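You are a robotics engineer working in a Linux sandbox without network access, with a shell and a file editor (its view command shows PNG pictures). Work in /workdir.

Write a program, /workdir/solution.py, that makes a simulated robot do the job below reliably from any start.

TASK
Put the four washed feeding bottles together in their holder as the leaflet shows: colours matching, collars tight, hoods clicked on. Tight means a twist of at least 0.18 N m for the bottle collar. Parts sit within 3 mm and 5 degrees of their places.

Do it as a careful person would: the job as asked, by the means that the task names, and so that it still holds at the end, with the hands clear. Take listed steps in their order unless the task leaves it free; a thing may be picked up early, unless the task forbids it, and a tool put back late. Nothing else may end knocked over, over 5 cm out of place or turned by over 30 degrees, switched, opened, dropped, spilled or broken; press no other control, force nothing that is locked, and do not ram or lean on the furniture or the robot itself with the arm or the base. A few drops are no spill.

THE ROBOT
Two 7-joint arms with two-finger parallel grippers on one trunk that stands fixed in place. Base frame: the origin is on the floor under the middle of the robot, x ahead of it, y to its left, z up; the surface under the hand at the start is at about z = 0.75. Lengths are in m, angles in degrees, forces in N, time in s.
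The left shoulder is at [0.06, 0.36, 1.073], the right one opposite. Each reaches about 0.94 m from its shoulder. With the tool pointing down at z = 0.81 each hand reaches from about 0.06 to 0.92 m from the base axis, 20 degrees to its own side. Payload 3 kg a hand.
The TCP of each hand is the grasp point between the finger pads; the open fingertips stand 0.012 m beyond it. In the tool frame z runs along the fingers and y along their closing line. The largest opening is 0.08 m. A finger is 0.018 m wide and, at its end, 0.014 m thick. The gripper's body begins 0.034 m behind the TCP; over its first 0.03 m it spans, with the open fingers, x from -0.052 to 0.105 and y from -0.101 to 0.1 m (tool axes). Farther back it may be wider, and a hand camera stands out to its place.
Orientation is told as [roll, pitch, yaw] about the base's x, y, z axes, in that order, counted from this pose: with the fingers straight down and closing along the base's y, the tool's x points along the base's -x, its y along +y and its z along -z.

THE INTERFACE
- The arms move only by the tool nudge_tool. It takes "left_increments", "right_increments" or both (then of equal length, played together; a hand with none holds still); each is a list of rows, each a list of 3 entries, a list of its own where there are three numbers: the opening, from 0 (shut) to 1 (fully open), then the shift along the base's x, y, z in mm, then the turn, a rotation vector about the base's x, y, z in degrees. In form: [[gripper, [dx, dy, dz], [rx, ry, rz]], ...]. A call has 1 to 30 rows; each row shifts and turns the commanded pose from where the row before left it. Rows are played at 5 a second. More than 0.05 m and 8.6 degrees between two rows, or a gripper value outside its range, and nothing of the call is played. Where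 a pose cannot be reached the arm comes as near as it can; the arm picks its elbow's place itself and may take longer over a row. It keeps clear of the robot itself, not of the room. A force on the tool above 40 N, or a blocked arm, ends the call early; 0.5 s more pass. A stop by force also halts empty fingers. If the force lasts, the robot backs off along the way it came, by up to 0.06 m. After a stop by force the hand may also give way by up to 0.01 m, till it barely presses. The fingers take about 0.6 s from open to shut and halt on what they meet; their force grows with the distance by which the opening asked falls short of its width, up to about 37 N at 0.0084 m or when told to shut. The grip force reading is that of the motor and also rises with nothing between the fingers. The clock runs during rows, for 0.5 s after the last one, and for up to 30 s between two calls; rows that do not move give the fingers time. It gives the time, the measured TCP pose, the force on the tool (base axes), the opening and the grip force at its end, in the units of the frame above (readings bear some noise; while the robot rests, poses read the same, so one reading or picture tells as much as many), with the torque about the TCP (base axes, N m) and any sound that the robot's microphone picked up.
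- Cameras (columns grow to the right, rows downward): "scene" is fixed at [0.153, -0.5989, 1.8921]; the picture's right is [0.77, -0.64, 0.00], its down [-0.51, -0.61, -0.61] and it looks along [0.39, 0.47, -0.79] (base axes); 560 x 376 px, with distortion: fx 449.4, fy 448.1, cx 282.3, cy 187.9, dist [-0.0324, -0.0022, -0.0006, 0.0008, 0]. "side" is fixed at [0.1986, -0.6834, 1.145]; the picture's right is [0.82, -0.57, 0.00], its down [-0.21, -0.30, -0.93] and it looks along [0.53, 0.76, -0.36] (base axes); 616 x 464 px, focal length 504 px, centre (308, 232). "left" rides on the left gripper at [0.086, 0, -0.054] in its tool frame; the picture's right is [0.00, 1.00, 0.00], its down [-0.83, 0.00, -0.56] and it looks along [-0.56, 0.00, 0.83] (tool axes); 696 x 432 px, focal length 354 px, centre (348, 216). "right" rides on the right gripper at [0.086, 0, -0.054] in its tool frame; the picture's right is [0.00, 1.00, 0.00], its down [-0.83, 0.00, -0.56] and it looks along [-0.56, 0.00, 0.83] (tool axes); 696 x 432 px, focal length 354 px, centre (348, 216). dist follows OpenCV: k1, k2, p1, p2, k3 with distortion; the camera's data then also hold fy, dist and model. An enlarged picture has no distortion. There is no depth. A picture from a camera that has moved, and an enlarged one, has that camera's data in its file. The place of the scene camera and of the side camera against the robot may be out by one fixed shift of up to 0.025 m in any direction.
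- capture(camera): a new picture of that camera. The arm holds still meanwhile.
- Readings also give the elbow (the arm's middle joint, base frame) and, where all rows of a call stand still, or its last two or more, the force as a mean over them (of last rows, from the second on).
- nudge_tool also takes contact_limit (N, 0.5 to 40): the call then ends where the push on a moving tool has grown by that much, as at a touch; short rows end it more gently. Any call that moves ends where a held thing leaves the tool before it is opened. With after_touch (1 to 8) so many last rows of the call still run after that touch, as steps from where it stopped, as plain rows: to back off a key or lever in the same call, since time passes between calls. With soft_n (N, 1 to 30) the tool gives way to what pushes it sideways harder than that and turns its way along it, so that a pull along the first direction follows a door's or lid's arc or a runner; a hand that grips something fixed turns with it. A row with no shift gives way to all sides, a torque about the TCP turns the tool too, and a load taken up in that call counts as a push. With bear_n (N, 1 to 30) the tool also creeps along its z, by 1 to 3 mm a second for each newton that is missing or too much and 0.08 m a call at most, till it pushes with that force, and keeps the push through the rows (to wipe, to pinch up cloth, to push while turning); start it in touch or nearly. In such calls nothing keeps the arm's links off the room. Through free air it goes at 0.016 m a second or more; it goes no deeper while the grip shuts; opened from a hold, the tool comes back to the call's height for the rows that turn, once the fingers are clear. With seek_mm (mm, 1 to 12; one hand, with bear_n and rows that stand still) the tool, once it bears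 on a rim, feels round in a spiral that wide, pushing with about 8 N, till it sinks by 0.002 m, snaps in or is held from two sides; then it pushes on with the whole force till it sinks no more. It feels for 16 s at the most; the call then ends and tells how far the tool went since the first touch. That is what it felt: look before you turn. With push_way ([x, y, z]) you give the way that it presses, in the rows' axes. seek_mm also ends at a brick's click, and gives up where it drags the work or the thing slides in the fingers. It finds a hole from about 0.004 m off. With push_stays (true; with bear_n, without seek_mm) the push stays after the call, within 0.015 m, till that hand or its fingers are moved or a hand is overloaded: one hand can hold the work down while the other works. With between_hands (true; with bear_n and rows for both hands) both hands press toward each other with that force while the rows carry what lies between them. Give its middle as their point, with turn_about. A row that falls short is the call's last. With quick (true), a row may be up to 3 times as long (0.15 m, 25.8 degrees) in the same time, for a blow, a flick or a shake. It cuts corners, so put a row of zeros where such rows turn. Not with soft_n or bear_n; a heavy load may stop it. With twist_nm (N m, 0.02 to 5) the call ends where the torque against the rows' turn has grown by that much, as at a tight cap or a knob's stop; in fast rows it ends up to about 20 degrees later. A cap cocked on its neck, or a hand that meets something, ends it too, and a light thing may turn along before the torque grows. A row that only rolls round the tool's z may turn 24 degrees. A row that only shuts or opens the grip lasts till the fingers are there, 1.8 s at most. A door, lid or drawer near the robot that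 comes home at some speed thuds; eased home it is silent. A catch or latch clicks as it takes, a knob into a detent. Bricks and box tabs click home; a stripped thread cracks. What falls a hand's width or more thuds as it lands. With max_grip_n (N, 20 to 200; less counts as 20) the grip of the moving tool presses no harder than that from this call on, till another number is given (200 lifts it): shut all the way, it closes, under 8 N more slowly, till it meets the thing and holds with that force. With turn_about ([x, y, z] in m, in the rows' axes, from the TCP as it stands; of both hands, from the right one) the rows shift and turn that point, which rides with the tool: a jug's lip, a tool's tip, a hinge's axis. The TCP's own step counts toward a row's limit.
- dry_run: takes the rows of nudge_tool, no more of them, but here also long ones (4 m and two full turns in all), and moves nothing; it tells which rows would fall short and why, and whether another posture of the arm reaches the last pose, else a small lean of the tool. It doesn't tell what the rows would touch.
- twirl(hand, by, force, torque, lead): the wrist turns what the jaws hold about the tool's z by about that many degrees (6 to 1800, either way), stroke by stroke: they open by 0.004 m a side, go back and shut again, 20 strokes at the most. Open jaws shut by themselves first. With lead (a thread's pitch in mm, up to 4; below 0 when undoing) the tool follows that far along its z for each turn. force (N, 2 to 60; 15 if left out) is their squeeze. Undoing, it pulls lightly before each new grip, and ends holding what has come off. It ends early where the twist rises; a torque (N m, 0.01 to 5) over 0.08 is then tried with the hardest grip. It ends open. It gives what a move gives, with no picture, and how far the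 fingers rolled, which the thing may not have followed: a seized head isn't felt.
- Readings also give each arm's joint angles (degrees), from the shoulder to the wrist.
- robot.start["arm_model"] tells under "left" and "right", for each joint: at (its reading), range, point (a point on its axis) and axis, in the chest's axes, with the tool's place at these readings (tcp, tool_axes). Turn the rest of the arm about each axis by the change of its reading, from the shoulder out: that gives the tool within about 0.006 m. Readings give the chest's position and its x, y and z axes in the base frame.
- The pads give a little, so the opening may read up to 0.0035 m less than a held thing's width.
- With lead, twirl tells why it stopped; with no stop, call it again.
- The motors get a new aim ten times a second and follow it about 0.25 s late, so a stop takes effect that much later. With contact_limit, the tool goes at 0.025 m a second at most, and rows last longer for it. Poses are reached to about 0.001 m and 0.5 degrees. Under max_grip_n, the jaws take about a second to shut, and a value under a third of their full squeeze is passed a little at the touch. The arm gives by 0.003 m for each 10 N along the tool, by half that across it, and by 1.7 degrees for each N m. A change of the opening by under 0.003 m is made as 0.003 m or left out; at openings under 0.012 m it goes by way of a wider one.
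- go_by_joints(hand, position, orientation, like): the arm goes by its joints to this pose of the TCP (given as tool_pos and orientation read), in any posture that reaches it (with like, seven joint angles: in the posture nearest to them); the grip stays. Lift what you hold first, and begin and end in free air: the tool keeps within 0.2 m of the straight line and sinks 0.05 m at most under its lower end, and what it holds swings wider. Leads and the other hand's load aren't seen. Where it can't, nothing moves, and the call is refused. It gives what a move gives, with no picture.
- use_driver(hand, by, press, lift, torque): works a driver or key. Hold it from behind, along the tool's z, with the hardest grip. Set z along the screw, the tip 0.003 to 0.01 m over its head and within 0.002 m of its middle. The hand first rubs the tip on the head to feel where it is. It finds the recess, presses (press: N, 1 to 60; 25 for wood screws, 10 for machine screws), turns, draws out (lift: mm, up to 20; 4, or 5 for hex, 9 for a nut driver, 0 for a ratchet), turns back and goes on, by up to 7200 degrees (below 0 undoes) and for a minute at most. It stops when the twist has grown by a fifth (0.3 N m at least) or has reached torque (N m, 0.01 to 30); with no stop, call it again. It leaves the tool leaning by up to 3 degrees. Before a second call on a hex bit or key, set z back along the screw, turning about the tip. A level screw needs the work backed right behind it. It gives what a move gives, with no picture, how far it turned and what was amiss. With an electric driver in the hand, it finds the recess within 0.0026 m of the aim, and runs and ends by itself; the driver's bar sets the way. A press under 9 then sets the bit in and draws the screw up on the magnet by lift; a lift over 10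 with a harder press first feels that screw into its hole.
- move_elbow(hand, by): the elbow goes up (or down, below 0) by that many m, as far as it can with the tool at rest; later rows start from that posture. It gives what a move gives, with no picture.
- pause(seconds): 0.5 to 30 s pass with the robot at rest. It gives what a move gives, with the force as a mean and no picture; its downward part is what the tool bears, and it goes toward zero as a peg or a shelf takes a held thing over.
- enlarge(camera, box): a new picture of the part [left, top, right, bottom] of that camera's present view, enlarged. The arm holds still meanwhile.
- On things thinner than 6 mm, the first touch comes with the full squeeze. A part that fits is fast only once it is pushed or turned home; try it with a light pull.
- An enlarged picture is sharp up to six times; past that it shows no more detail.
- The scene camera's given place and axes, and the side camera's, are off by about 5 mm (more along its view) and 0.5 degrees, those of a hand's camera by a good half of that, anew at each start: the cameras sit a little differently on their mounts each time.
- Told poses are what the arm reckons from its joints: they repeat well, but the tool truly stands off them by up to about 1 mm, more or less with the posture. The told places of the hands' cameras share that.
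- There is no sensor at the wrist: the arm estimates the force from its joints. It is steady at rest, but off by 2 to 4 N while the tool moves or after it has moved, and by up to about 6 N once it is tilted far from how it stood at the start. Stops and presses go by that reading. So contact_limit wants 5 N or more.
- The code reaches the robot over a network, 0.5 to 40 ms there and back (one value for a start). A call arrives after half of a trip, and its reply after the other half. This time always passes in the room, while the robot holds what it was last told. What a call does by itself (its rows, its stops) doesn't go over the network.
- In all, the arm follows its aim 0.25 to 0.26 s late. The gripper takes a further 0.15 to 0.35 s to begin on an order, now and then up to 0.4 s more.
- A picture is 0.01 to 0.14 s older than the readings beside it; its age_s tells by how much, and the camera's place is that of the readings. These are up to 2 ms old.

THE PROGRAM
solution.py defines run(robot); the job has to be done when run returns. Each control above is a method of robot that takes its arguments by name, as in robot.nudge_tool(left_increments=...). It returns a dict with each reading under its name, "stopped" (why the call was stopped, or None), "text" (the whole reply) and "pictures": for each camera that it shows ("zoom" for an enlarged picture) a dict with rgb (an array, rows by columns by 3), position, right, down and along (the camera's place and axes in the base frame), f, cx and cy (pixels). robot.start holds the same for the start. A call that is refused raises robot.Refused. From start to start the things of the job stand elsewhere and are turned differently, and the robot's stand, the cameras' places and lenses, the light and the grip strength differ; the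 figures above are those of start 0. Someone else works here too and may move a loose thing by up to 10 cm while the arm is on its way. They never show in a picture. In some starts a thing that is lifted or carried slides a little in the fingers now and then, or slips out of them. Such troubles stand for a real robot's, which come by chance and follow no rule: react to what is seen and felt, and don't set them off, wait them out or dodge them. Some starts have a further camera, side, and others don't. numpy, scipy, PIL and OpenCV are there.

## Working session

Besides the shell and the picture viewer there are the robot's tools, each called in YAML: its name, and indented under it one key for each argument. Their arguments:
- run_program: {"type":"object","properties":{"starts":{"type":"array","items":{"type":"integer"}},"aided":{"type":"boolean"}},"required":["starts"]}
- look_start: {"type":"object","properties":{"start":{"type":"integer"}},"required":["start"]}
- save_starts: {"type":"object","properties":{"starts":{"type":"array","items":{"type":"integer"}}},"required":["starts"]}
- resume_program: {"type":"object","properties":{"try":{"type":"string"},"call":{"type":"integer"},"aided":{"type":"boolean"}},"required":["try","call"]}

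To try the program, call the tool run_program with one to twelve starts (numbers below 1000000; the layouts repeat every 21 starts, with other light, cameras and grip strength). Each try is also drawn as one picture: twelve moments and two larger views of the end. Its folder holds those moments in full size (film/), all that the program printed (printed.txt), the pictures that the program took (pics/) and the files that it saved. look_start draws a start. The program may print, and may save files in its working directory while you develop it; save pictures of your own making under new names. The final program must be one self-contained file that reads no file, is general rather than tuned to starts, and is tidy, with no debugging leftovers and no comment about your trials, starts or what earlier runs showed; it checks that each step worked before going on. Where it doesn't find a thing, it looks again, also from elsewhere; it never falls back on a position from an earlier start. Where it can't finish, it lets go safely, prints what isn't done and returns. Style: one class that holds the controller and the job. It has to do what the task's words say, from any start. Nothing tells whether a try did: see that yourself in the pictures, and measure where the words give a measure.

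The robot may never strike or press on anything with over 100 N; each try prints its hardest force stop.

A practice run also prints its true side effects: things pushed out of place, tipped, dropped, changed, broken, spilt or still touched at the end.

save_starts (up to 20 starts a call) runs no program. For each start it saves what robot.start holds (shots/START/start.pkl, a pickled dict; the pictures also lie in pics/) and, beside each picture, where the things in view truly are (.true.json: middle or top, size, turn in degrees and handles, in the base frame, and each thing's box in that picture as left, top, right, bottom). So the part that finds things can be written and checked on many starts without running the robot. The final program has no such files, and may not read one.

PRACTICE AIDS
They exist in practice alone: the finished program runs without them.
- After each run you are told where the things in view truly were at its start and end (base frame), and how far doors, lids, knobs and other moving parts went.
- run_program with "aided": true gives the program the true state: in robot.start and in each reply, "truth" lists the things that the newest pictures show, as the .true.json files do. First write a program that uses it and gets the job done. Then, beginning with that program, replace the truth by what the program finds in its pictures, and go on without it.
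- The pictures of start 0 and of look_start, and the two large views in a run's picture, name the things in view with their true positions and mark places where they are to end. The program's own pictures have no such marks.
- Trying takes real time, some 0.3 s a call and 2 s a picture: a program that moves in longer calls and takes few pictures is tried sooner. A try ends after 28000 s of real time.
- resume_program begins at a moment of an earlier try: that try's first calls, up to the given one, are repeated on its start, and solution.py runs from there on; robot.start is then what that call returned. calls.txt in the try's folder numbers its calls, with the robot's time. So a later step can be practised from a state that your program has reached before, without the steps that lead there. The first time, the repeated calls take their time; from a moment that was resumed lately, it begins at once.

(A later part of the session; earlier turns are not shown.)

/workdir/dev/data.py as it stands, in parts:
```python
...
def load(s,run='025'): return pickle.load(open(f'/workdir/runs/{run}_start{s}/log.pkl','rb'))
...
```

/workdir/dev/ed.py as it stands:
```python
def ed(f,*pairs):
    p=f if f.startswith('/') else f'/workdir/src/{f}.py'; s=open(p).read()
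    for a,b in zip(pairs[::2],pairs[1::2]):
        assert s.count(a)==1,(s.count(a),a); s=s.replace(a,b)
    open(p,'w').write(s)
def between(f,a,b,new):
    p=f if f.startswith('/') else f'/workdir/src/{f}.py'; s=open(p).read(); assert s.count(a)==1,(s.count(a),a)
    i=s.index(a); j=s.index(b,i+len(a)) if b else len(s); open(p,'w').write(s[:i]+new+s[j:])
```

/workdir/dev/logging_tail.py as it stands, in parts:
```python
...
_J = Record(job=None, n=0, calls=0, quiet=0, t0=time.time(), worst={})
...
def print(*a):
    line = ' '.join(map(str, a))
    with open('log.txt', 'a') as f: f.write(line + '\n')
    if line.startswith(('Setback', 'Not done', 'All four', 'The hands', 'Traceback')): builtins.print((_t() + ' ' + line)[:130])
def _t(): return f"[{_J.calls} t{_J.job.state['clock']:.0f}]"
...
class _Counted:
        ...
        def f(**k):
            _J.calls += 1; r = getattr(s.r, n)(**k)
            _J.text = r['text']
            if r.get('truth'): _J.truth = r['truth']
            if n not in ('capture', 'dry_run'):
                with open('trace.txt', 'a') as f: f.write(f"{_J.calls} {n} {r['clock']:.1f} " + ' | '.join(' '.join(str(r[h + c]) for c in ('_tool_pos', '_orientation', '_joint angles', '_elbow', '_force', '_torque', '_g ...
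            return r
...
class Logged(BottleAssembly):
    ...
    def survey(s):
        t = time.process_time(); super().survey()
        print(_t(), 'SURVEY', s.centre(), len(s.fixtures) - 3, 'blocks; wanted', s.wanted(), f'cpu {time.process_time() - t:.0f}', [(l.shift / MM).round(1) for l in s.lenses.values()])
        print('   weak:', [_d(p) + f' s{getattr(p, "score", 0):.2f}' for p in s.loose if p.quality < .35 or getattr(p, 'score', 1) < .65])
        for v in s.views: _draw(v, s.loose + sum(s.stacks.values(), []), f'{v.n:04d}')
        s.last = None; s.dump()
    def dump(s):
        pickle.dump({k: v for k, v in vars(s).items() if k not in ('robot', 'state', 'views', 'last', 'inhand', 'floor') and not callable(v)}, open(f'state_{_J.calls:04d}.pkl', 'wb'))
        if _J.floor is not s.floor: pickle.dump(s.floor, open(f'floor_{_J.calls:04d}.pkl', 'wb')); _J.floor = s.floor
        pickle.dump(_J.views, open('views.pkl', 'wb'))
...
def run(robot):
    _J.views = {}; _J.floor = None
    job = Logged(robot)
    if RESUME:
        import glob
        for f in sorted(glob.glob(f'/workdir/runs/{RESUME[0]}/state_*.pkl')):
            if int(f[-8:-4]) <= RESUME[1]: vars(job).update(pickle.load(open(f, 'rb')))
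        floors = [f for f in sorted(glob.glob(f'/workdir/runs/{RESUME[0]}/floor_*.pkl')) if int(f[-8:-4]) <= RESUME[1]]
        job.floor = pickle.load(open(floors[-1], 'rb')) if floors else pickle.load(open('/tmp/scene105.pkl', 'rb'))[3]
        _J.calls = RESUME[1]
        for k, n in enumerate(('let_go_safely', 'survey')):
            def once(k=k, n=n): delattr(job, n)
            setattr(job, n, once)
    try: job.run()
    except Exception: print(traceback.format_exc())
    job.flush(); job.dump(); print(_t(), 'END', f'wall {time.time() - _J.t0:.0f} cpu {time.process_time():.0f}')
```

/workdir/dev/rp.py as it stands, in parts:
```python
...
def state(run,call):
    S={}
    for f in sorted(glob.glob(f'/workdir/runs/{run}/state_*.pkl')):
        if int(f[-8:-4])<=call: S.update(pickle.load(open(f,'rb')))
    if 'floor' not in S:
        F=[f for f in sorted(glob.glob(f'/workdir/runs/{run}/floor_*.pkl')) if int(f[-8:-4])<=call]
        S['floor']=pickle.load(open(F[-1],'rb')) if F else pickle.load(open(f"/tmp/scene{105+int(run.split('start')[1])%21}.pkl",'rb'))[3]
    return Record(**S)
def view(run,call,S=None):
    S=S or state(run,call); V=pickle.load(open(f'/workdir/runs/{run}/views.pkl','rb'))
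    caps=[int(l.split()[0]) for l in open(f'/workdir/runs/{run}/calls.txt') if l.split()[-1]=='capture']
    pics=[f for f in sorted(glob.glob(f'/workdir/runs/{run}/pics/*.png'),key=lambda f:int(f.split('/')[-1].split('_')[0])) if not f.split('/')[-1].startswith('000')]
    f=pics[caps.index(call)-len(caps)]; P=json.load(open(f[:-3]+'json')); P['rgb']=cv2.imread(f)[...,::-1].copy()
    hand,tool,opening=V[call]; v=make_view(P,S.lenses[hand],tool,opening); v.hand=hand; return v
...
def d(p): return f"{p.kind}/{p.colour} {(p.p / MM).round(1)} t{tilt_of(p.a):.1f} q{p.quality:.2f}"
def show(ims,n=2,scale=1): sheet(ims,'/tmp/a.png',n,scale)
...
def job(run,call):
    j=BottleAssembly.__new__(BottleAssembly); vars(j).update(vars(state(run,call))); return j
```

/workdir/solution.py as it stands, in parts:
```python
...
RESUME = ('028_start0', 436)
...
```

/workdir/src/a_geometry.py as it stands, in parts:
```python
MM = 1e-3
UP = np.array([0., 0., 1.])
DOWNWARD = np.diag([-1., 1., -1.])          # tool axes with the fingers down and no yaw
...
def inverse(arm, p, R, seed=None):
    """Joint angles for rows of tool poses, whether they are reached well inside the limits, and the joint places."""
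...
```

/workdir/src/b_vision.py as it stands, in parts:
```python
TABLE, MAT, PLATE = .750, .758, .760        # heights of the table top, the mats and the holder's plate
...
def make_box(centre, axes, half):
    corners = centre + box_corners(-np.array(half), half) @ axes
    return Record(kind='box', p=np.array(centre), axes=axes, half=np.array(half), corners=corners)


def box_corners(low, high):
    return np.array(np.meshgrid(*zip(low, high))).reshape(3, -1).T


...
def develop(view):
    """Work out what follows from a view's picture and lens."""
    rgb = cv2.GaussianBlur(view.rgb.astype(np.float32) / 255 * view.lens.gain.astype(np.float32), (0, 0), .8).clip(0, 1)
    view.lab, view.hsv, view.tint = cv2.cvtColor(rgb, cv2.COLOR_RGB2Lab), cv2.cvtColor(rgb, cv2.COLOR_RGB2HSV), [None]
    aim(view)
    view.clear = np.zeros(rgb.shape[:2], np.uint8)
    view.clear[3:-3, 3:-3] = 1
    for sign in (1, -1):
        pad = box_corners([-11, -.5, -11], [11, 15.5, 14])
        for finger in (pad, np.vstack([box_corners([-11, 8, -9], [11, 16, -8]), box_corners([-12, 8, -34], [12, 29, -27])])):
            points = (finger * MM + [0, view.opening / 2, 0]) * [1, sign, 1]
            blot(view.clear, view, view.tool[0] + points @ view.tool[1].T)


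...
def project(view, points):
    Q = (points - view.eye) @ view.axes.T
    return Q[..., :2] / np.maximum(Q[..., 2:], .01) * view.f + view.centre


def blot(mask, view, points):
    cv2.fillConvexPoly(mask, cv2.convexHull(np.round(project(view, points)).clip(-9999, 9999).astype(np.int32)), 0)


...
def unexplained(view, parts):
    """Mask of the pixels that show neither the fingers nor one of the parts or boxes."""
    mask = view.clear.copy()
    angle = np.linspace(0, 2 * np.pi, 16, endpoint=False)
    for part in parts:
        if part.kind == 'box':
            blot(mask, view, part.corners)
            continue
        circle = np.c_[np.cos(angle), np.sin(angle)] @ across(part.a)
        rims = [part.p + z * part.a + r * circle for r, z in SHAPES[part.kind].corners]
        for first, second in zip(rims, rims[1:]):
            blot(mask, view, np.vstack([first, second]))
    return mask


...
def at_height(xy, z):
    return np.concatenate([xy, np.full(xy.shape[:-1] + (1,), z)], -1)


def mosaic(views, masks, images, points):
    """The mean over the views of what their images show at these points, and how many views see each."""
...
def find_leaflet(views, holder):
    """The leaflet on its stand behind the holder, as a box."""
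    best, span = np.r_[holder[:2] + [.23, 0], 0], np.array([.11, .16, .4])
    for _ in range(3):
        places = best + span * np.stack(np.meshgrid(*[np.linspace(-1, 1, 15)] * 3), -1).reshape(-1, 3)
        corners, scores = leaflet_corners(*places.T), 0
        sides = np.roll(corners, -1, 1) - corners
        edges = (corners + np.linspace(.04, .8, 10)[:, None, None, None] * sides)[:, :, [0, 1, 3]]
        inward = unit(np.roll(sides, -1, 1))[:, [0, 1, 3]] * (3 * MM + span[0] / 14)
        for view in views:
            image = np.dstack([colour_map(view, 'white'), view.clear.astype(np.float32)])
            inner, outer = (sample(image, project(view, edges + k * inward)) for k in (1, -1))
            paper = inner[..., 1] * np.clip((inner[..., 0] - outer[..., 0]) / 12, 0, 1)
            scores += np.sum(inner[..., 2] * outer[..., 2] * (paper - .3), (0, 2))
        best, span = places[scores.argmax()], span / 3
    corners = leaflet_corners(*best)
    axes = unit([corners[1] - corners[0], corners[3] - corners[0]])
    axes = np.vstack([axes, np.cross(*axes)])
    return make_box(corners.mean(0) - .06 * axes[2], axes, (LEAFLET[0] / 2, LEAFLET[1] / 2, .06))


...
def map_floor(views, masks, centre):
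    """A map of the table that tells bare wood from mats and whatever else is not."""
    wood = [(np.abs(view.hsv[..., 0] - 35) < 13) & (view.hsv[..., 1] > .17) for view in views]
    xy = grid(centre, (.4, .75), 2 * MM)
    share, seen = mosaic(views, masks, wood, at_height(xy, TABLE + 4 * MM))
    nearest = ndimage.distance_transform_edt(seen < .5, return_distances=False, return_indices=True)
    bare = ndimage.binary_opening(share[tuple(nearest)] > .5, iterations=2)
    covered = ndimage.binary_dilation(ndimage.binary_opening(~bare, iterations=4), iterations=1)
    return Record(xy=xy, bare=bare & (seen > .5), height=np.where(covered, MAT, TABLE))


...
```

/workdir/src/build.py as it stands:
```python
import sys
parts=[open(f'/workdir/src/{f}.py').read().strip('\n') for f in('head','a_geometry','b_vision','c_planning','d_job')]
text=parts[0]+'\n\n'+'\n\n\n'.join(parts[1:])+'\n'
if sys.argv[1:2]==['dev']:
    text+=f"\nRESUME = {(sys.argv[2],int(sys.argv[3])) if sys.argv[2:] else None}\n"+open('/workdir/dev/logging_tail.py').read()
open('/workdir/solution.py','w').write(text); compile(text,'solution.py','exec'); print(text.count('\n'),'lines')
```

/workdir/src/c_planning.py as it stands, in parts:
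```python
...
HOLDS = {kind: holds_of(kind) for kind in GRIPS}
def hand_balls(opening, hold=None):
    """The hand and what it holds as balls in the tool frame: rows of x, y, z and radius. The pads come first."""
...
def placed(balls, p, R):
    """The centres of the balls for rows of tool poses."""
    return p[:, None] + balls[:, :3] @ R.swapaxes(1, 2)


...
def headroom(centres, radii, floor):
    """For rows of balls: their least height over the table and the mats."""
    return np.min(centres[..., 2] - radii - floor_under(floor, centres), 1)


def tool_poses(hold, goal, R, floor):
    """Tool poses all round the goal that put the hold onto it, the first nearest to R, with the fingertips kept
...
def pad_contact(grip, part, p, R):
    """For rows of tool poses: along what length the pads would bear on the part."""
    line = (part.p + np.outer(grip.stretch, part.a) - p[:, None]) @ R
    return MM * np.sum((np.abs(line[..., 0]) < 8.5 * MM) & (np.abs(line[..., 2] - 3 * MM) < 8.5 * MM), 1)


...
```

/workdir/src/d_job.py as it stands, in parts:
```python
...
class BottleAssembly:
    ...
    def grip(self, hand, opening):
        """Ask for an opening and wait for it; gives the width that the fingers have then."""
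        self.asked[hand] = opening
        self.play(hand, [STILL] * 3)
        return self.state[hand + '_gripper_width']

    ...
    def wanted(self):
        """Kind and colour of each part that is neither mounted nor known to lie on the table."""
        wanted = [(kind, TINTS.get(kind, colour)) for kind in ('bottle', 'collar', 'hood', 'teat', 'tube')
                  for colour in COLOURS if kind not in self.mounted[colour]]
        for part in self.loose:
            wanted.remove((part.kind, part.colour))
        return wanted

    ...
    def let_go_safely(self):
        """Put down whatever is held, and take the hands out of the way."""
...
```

```bash
cd /workdir; head -95 runs/030_start0/log.txt | cut -c1-230
```

```text
[436 t660] STEP teat wall 1189 cpu 1
[436 t660]  take right teat/amber [ 836.  -152.8  750.5] t0 q0.56 slant -30 w0.025
[438 t666]    posture left [-115.3, -56.5, 102.7, 68.7, 53.9, 104.9, -1.0] [-5.8, -50.1, -0.1, 149.7, -0.1, 80.2, -5.7]
[447 t682]    down [-0.8  0.2 -0.2] F [-0.7, -0.4, 0.1] tilt 30
[448 t683]    seen teat/amber [ 835.  -152.5  750.7] t0 q0.66 moved [-1.2  0.2  0.1]  ERR [-0.1  0.5  0.4] tilt 1 tool [0.4, -30.0, -0.2] w 0.0221 2.8
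[451 t685]    held d[-0.5 -0.1 -1. ] da[ 0.3  0.5 -0.2] q0.73 w0.0221 f3.5  ERR [-0.2  0.8  0.6] tilt 1
[456 t692]    held d[-0.   0.  -0.1] da[-0.  -0.1  0. ] q0.72 w0.0221 f3.1  ERR [-0.7 -0.3  1.4] tilt 1
[456 t692]    stack pink [672.8 244.1 760. ] d[-1.7  0.3  0. ] off-ring [0.1 0.6] q [0.37, 0.44, 0.13]  ERR [-0.2  1.1  0. ] tilt 0
[459 t696]    down [-0.1  0.1  0.5] F [-1.8, 1.1, 6.2] tilt 30
[461 t699]    down [0.4 0.5 0.6] F [-1.7, 0.4, 2.2] tilt 30
[466 t704]    stack pink [672.2 243.6 760. ] d[-0.6 -0.5  0. ] off-ring [0.1 0.7] q [0.0, 0.61, 0.26]  ERR [-0.8  0.6  0. ] tilt 0
[466 t704]    seated teat/amber [672.6 243.6 875.4] t0 q0.69 off [ 0.4 -0.   0.4]  ERR [-0.4  0.7  0.1] tilt 0
[466 t704] STEP collar wall 1290 cpu 5
[466 t704]  take right collar/green [ 675.5 -164.3  758.5] t1 q0.50 slant 15 w0.0492
[475 t721]    down [-0.3 -0.4 -0.5] F [-1.5, -0.5, -1.0] tilt 15
[476 t723]    seen collar/green [ 675.5 -164.3  758.5] t1 q0.54 moved [0.1 0.1 0.1]  tool [-0.8, 14.6, 29.5] w 0.0484 37.1
[479 t725]    held d[ 0.1 -0.2 -0.8] da[-0.3  0.9 -0.1] q0.48 w0.0484 f37.1 
[484 t731]    held d[-0.2  0.3 -0.2] da[ 0.  -0.3  0. ] q0.49 w0.0481 f36.1 
[484 t731]    stack green [668.3   9.4 760. ] d[-1.6  1.2  0. ] off-ring [-0.8  0.2] q [0.54, 0.23, 0.13, 0.45]  ERR [-0.7  1.4  0. ] tilt 0
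[487 t738]    down [ 0.1 -0.3  0.2] F [-2.6, -0.2, 0.2] tilt 14
[492 t744]    stack green [668.   10.3 760. ] d[-0.3  0.9  0. ] off-ring [-0.7  0.7] q [0.4, 0.18, 0.0, 0.46]  ERR [-0.   1.3  0. ] tilt 0
[492 t744]    seated collar/green [668.    9.4 866.1] t1 q0.46 off [ 0.1 -0.9 -0.4] 
[492 t744] STEP collar wall 1368 cpu 12
[497 t756]    stack green [667.6   8.1 760. ] d[-0.4 -2.2 -0. ] off-ring [-0.8  0.6] q [0.31, 0.35, 0.0, 0.34, 0.32]  ERR [-0.4 -0.9  0. ] tilt 0
[500 t763]    down [ 0.6  0.1 -0.3] F [-1.6, -1.3, 2.5] tilt 0
[503 t767]    bear {'bear_n': 6} [0.6676, 0.0073, 0.8824] F [-3.5, 0.9, 7.2] w 0.0484 
[504 t774]    bear {'bear_n': 6} [0.6682, 0.0087, 0.8812] F [2.9, 0.0, 6.1] w 0.0484 
[511 t788]    bear {'bear_n': 6} [0.6686, 0.0083, 0.8822] F [-0.8, -1.6, 5.7] w 0.0484 
[512 t794]    bear {'bear_n': 6} [0.6687, 0.0078, 0.8804] F [0.4, -1.4, 5.4] w 0.0484 
[519 t808]    bear {'bear_n': 6} [0.6695, 0.0079, 0.8825] F [-0.5, 1.7, 6.4] w 0.0481 
[520 t815]    bear {'bear_n': 6} [0.6695, 0.0077, 0.8819] F [2.6, 0.1, 5.3] w 0.0481 
[526 t822] STEP collar wall 1613 cpu 14
[526 t822]  take left collar/pink [ 605.1 -133.2  758.7] t1 q0.50 slant 0 w0.0492
[528 t829]    posture left [-7.6, 40.5, 54.9, 77.0, -33.1, 78.7, -153.1] [-5.7, -50.0, -0.3, 149.5, 0.0, 80.4, -5.9]
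[537 t843]    down [-0.   0.1  0.4] F [0.4, 0.6, 0.0] tilt 1
[538 t845]    seen collar/pink [ 604.3 -133.9  758.1] t1 q0.56 moved [-0.7 -0.5 -0.6]  ERR [-0.5  0.2 -0.9] tilt 0 tool [-0.1, 0.7, 15.2] w 0.0486 36.5
[541 t847]    held d[-1.2 -0.3  0.6] da[-0.3 -0.9  0. ] q0.56 w0.0486 f37.0  ERR [ 0.   0.1 -1. ] tilt 0
[546 t853]    held d[-0.  -0.1  0.3] da[0.  0.1 0. ] q0.59 w0.0486 f36.7  ERR [ 0.5  0.2 -1.2] tilt 0
[546 t853]    stack pink [672.7 242.9 760. ] d[-1.3  0.2 -0. ] off-ring [-0.1  0.4] q [0.52, 0.55, 0.17, 0.47]  ERR [-0.3 -0.1  0. ] tilt 0
[549 t861]    stop stopped in row 18 (left hand): the force on the tool changed by as much as was asked None [0.672, 0.2428, 0.8904] F [-0.2, -0.8, -0.4] w 0.0486
[549 t861]    down [ 0.4 -0.   8. ] F [-0.2, -0.8, -0.4] tilt 1
[550 t878]    bear {'bear_n': 8, 'seek_mm': 3, 'push_way': [0, 0, -1]} [0.6741, 0.2427, 0.8797] F [-1.8, -0.9, 8.8] w 0.0486 ['the left tool went since the first touch: [0.0019, 0.0001, -0.0003]']
[555 t884]    stack pink [672.9 242.  760. ] d[ 0.2 -0.9  0. ] off-ring [-1.3 -0.8] q [0.25, 0.5, 0.0, 0.58]  ERR [-0.1  0.   0. ] tilt 0
[555 t884]    seated collar/pink [673.5 242.5 864.2] t0 q0.53 off [ 0.5  0.5 -2.3]  ERR [ 0.5  0.5 -0.8] tilt 0
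[555 t884] STEP collar wall 1798 cpu 19
[559 t890]    stack pink [673.7 240.8 760. ] d[ 0.8 -1.2 -0. ] off-ring [-1.3 -0.9] q [0.17, 0.29, 0.0, 0.67, 0.36]  ERR [ 0.7 -1.2  0. ] tilt 0
[562 t896]    down [-0.2 -0.6  0.4] F [-1.2, -2.6, 1.6] tilt 0
[565 t900]    bear {'bear_n': 6} [0.6743, 0.2411, 0.8818] F [-1.8, -2.4, 5.5] w 0.0488 
[566 t907]    bear {'bear_n': 6} [0.6751, 0.2421, 0.8799] F [0.8, -1.1, 6.6] w 0.0486 
[573 t921]    bear {'bear_n': 6} [0.6753, 0.2423, 0.8827] F [-3.0, -1.8, 7.0] w 0.0481 
[574 t927]    bear {'bear_n': 6} [0.6754, 0.243, 0.8809] F [-0.8, -0.1, 5.7] w 0.0481 
[581 t941]    bear {'bear_n': 6} [0.6759, 0.2437, 0.882] F [-4.2, -0.7, 6.9] w 0.0477 
[582 t948]    bear {'bear_n': 6} [0.675, 0.2427, 0.8822] F [-1.3, -1.8, 6.5] w 0.0477 
[588 t955] STEP collar wall 2015 cpu 20
[588 t955]  take right collar/yellow [ 482.2 -308.7  754. ] t12 q0.55 slant 15 w0.0492
[590 t962]    posture left [-36.5, 21.4, 54.1, 100.4, -18.9, 67.8, -157.8] [-5.7, -50.1, -0.2, 149.6, -0.1, 80.4, -5.9]
[599 t975]    down [-0.4 -0.2 -0.5] F [-0.8, -2.2, -1.4] tilt 6
[600 t977]    seen collar/yellow [ 482.5 -307.6  754.5] t12 q0.52 moved [0.3 1.1 0.4]  tool [4.1, 4.2, 62.1] w 0.0484 36.8
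[603 t979]    held d[ 1.2 -0.1 -1.6] da[-0.6  1.5 -0.2] q0.51 w0.0484 f37.1 
[608 t986]    held d[-0.5  0.1  0.3] da[-0.1  0.6 -0. ] q0.49 w0.0484 f37.1 
[608 t986]    stack yellow [670.2  87.2 760. ] d[1.2 1.8 0. ] off-ring [1.2 1.6] q [0.21, 0.4, 0.17, 0.32]  ERR [-0.8  1.2 -0. ] tilt 0
[611 t994]    down [ 0.3  0.6 -0.3] F [-2.9, 0.0, 0.2] tilt 13
[616 t999]    stack yellow [669.9  87.3 760. ] d[-0.3  0.1 -0. ] off-ring [-0.6  1.5] q [0.34, 0.22, 0.0, 0.24]  ERR [-0.1  0.3 -0. ] tilt 0
[616 t999]    seated collar/yellow [669.6  87.  867. ] t1 q0.43 off [-0.3 -0.3  0.5] 
[616 t999] STEP collar wall 2103 cpu 26
[621 t1011]    stack yellow [669.5  85.7 760. ] d[-0.4 -1.6 -0. ] off-ring [-1.3  0.6] q [0.43, 0.45, 0.0, 0.49, 0.35]  ERR [-0.5 -1.3 -0. ] tilt 0
[624 t1019]    down [0.  0.5 0.1] F [1.6, -1.5, 1.0] tilt 0
[627 t1023]    bear {'bear_n': 6} [0.6691, 0.0852, 0.8825] F [0.1, -1.3, 5.9] w 0.048 
[628 t1029]    bear {'bear_n': 6} [0.6694, 0.0854, 0.8816] F [0.8, 0.0, 4.4] w 0.048 
[635 t1044]    bear {'bear_n': 6} [0.67, 0.0858, 0.8823] F [-0.8, -1.1, 5.8] w 0.0481 
[636 t1050]    bear {'bear_n': 6} [0.6699, 0.0851, 0.8807] F [-0.2, -2.3, 5.9] w 0.0481 
[643 t1064]    bear {'bear_n': 6} [0.6703, 0.086, 0.8828] F [-0.7, 0.6, 6.6] w 0.0482 
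[644 t1070]    bear {'bear_n': 6} [0.67, 0.0852, 0.8826] F [0.6, -1.3, 4.0] w 0.0482 
[650 t1077] STEP collar wall 2345 cpu 29
[650 t1077] FAILED
Setback: there is no way to move the blue collar
[652 t1088]    posture left [-21.0, 34.1, 58.5, 88.3, -29.5, 74.2, -153.3] [-5.6, -49.9, -0.2, 149.5, -0.2, 80.4, -5.7]
[670 t1111]    posture right [4.5, 40.9, 36.5, 74.5, -49.2, 51.8, -126.3] [-5.7, -50.1, -0.1, 149.6, -0.2, 80.4, -5.6]
[686 t1129] SURVEY [0.6718 0.126  0.76  ] 4 blocks; wanted [] cpu 16 [array([0.6, 0.9, 1.3]), array([-1. , -2.6, -0.8])]
   weak: []
[686 t1129] STEP collar wall 2451 cpu 50
[686 t1129] FAILED
Setback: there is no way to move the blue collar
[720 t1197] SURVEY [0.672 0.126 0.76 ] 4 blocks; wanted [] cpu 17 [array([0.3, 1.2, 1.2]), array([-1. , -2.6, -0.9])]
   weak: []
[720 t1197] STEP collar wall 2574 cpu 72
[720 t1197] FAILED
Setback: there is no way to move the blue collar
[722 t1223]    posture right [-3.1, 36.2, 35.3, 79.6, -43.4, 47.4, -134.4] [-5.8, -49.9, 0.0, 149.5, 0.0, 80.5, -5.8]
[740 t1247]    posture left [-45.4, 25.2, 56.3, 101.6, -37.7, 38.1, -152.3] [-5.7, -50.0, -0.2, 149.6, 0.1, 80.3, -6.0]
[756 t1266] SURVEY [0.6717 0.1259 0.76  ] 4 blocks; wanted [] cpu 17 [array([0.6, 0.9, 1.1]), array([-1.1, -2.5, -0.8])]
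   weak: []
[756 t1266] STEP collar wall 2694 cpu 94
[756 t1266] FAILED
Setback: there is no way to move the blue collar
```

View /workdir/runs/030_start0/film.png

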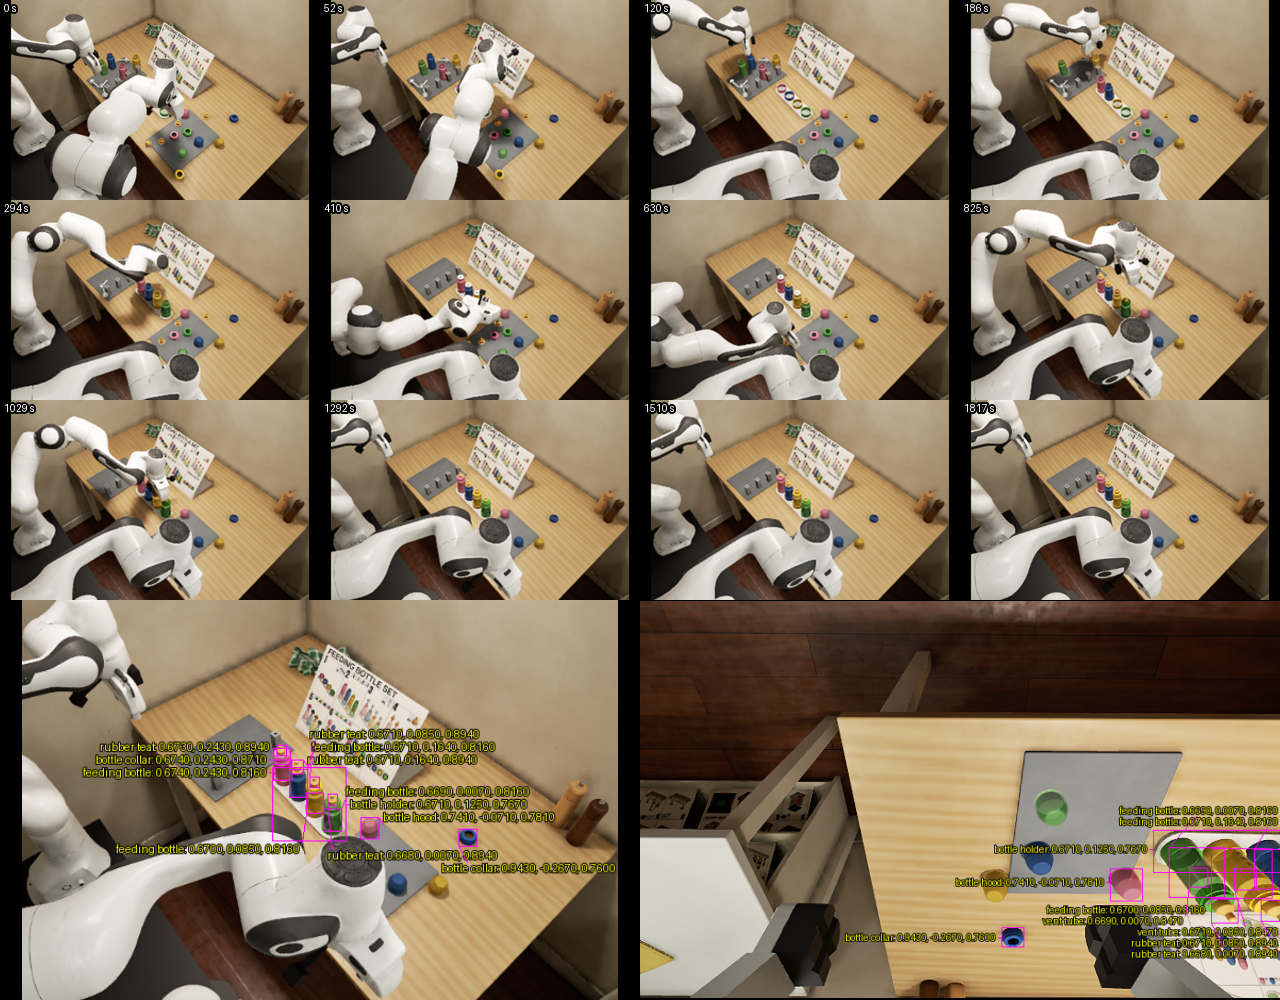

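```bash
cd /workdir && ./py - <<'E'
from rp import *
j=job('030_start0',650)
c=[p for p in j.loose if p.kind=='collar'][0]; print(d(c))
arm=j.arms['right']
H=HOLDS['collar']
for k,h in enumerate(H):
    sl=round(np.degrees(np.arctan2(h.a[0],-h.a[2])))
    if abs(sl)>61: continue
    p,R,raised=tool_poses(h,c,DOWNWARD,j.floor)
    q,ok,pl=inverse(arm,p,R); q2,ok2,_=inverse(arm,p+.12*UP,R)
    b=hand_balls(h.grip.clear); C=placed(b,p,R); hr=headroom(C,b[:,3],j.floor)
    print(sl,'reach',ok.sum(),ok2.sum(),'head',(hr/MM).max().round(1),'raised',(raised/MM).min().round(1),'contact',pad_contact(h.grip,c,p,R).max(), np.degrees(q[ok]).round()[:3].tolist())
print(np.degrees(arm.limits))
E
```

```text
collar/blue [ 943.6 -266.4  750.8] t0.5 q0.47
-60 reach 0 6 head -41.0 raised 0.0 contact 0.006 []
-45 reach 2 6 head -13.0 raised 6.5 contact 0.001 [[9.0, 84.0, -7.0, 42.0, -3.0, 9.0, 14.0], [1.0, 85.0, 12.0, 42.0, 4.0, 10.0, -21.0]]
-30 reach 0 2 head 10.0 raised 6.5 contact 0.002 []
-15 reach 0 0 head 10.0 raised 4.5 contact 0.003 []
0 reach 0 0 head 10.0 raised 6.8 contact 0.003 []
15 reach 0 0 head 10.0 raised 4.5 contact 0.003 []
30 reach 0 2 head 10.0 raised 6.5 contact 0.002 []
45 reach 1 4 head 10.0 raised 6.5 contact 0.001 [[9.0, 84.0, -7.0, 42.0, -2.0, 9.0, -167.0]]
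60 reach 0 4 head 4.3 raised 0.0 contact 0.006 []
[[-164.  164.]
 [ -99.   99.]
 [-164.  164.]
 [   6.  174.]
 [-164.  164.]
 [ -33.  179.]
 [-209.  119.]]
```

```bash
cd /workdir && ./py - <<'E'
from rp import *
ims=[]
for run,call in ('030_start0',650),('030_start0',686),('030_start0',720):
    j=job(run,call); f=j.floor
    im=np.zeros(f.bare.shape+(3,),np.uint8); im[f.bare]=(200,160,90); im[f.height>TABLE]=(90,90,200)
    for p in j.loose:
        c=((p.p[:2]-f.xy[0,0])/.002).astype(int); cv2.circle(im,(int(c[1]),int(c[0])),12,(255,255,255),1)
    ims.append(im[::-1,::-1].copy())
show(ims,2,1)
print([d(p) for p in j.loose])
E
```

```text
['collar/blue [ 943.6 -266.3  750.6] t0.5 q0.50', 'hood/pink [741.4 -69.6 758.2] t0.9 q0.68', 'hood/blue [ 675.3 -247.6  758.1] t0.8 q0.76', 'hood/yellow [ 754.7 -315.7  753.7] t10.2 q0.67', 'hood/green [ 565.4 -242.1  757.3] t1.1 q0.75']
```

View /tmp/a.png

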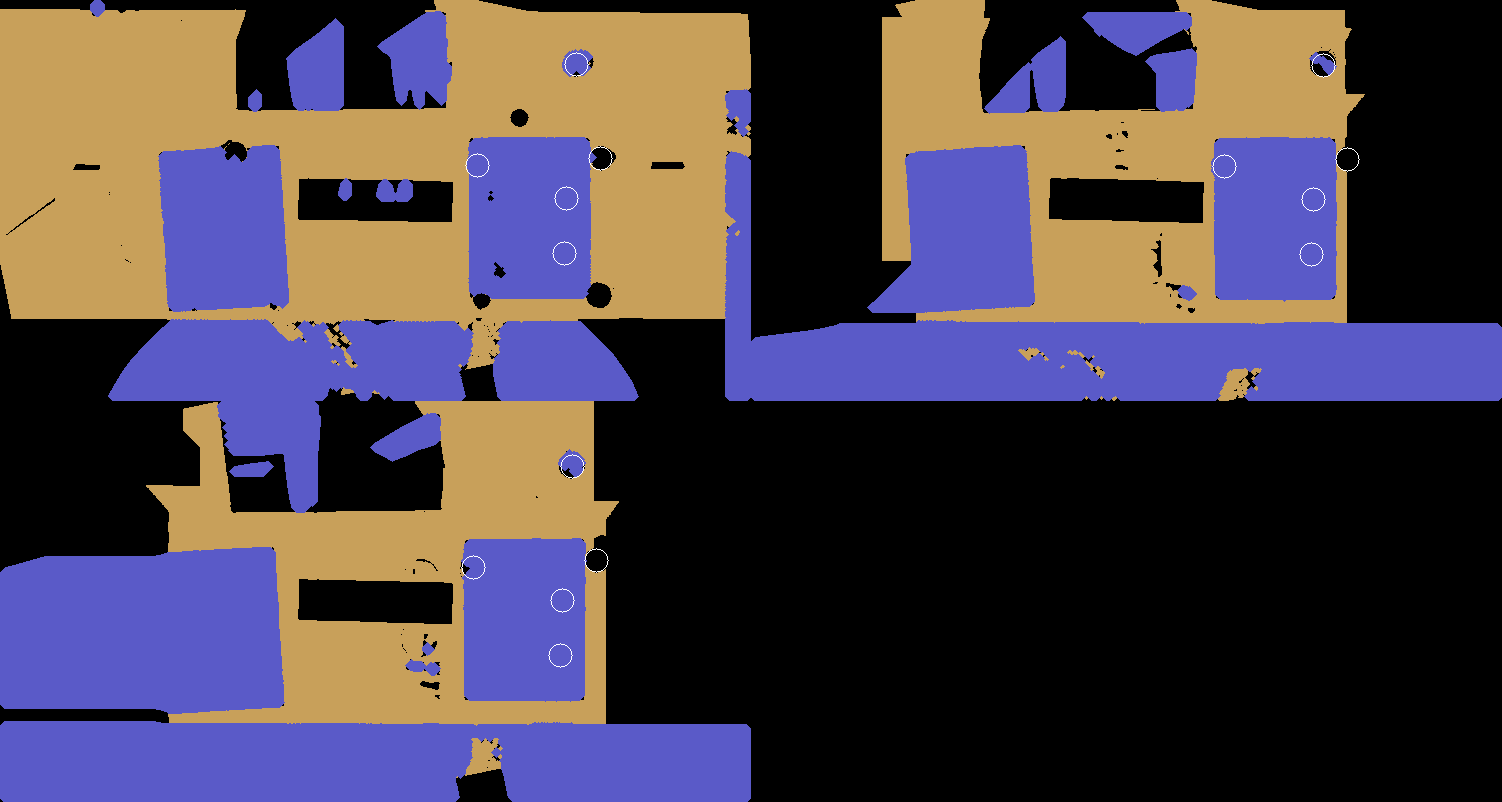

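```bash
cd /workdir && cat > /tmp/e1.py <<'E'
from ed import *
ed('b_vision','''    corners = centre + box_corners(-np.array(half), half) @ axes
    return Record(kind='box', p=np.array(centre), axes=axes, half=np.array(half), corners=corners)


def box_corners(low, high):
    return np.array(np.meshgrid(*zip(low, high))).reshape(3, -1).T
''','''    points = centre + lattice(-np.array(half), half, 7) @ axes
    return Record(kind='box', p=np.array(centre), axes=axes, half=np.array(half), points=points)


def lattice(low, high, count=2):
    """Evenly spaced points that fill a box; by default its corners."""
    return np.array(np.meshgrid(*np.linspace(low, high, count).T)).reshape(3, -1).T
''','''        pad = box_corners([-11, -.5, -11], [11, 15.5, 14])
        for finger in (pad, np.vstack([box_corners([-11, 8, -9], [11, 16, -8]), box_corners([-12, 8, -34], [12, 29, -27])])):
''','''        pad = lattice([-11, -.5, -11], [11, 15.5, 14])
        for finger in (pad, np.vstack([lattice([-11, 8, -9], [11, 16, -8]), lattice([-12, 8, -34], [12, 29, -27])])):
''','''    cv2.fillConvexPoly(mask, cv2.convexHull(np.round(project(view, points)).clip(-9999, 9999).astype(np.int32)), 0)
''','''    ahead = points[(points - view.eye) @ view.axes[2] > .02]
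    if len(ahead):
        cv2.fillConvexPoly(mask, cv2.convexHull(np.round(project(view, ahead)).astype(np.int32)), 0)
''','blot(mask, view, part.corners)','blot(mask, view, part.points)',
'''        places = best + span * np.stack(np.meshgrid(*[np.linspace(-1, 1, 15)] * 3), -1).reshape(-1, 3)
''','''        places = lattice(best - span, best + span, 15)
''',
'''    share, seen = mosaic(views, masks, wood, at_height(xy, TABLE + 4 * MM))
''','''    share, seen = mosaic(views, [cv2.erode(mask, np.ones((7, 7))) for mask in masks], wood, at_height(xy, TABLE + 4 * MM))
''','''    covered = ndimage.binary_dilation(ndimage.binary_opening(~bare, iterations=4), iterations=1)
''','''    patches = ndimage.label(ndimage.binary_opening(~bare, iterations=4))[0]
    covered = ndimage.binary_dilation((patches > 0) & (np.bincount(patches.ravel())[patches] > 2500))
''')
F='/workdir/dev/logging_tail.py'
ed(F,"    if RESUME:\n","""    if os.path.exists('/workdir/dev/SURVEY_ONLY'):
        job.let_go_safely(); job.survey()
        if job.wanted(): job.survey()
        pickle.dump(getattr(_J, 'truth', None), open('truth.pkl', 'wb')); print(_t(), 'END', f'wall {time.time() - _J.t0:.0f} cpu {time.process_time():.0f}'); return
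    if RESUME:
""")
E
./py /tmp/e1.py; grep -n "box_corners\|\.corners" src/*.py dev/logging_tail.py | cut -c1-150; touch dev/SURVEY_ONLY; python3 src/build.py dev; ./py - <<'E'
from rp import *
j=job('030_start0',720); S=state('030_start0',720)
V=pickle.load(open('runs/030_start0/views.pkl','rb')); ks=[k for k in V if 686<k<=720]; print(ks)
import os
print(open('runs/030_start0/calls.txt').read().split('\n')[-3:], len(os.listdir('runs/030_start0/pics')), sorted(os.listdir('runs/030_start0/pics'))[:6])
E
```

```text
src/b_vision.py:73:    r, z = SHAPES[kind].corners.T
src/b_vision.py:98:    for (r, z), side, before, after in zip(shape.corners, shape.sides, np.roll(shape.normals, 1, 0), shape.normals):
src/b_vision.py:226:        rims = [part.p + z * part.a + r * circle for r, z in SHAPES[part.kind].corners]
1804 lines
[691, 694, 697, 700, 703, 708, 711, 714, 717, 720]
['1035 1812.7 s nudge_tool', '1036 1816.6 s go_by_joints', ''] 260 ['1001_right.json', '1001_right.png', '1004_right.json', '1004_right.png', '1007_right.json', '1007_right.png']
```

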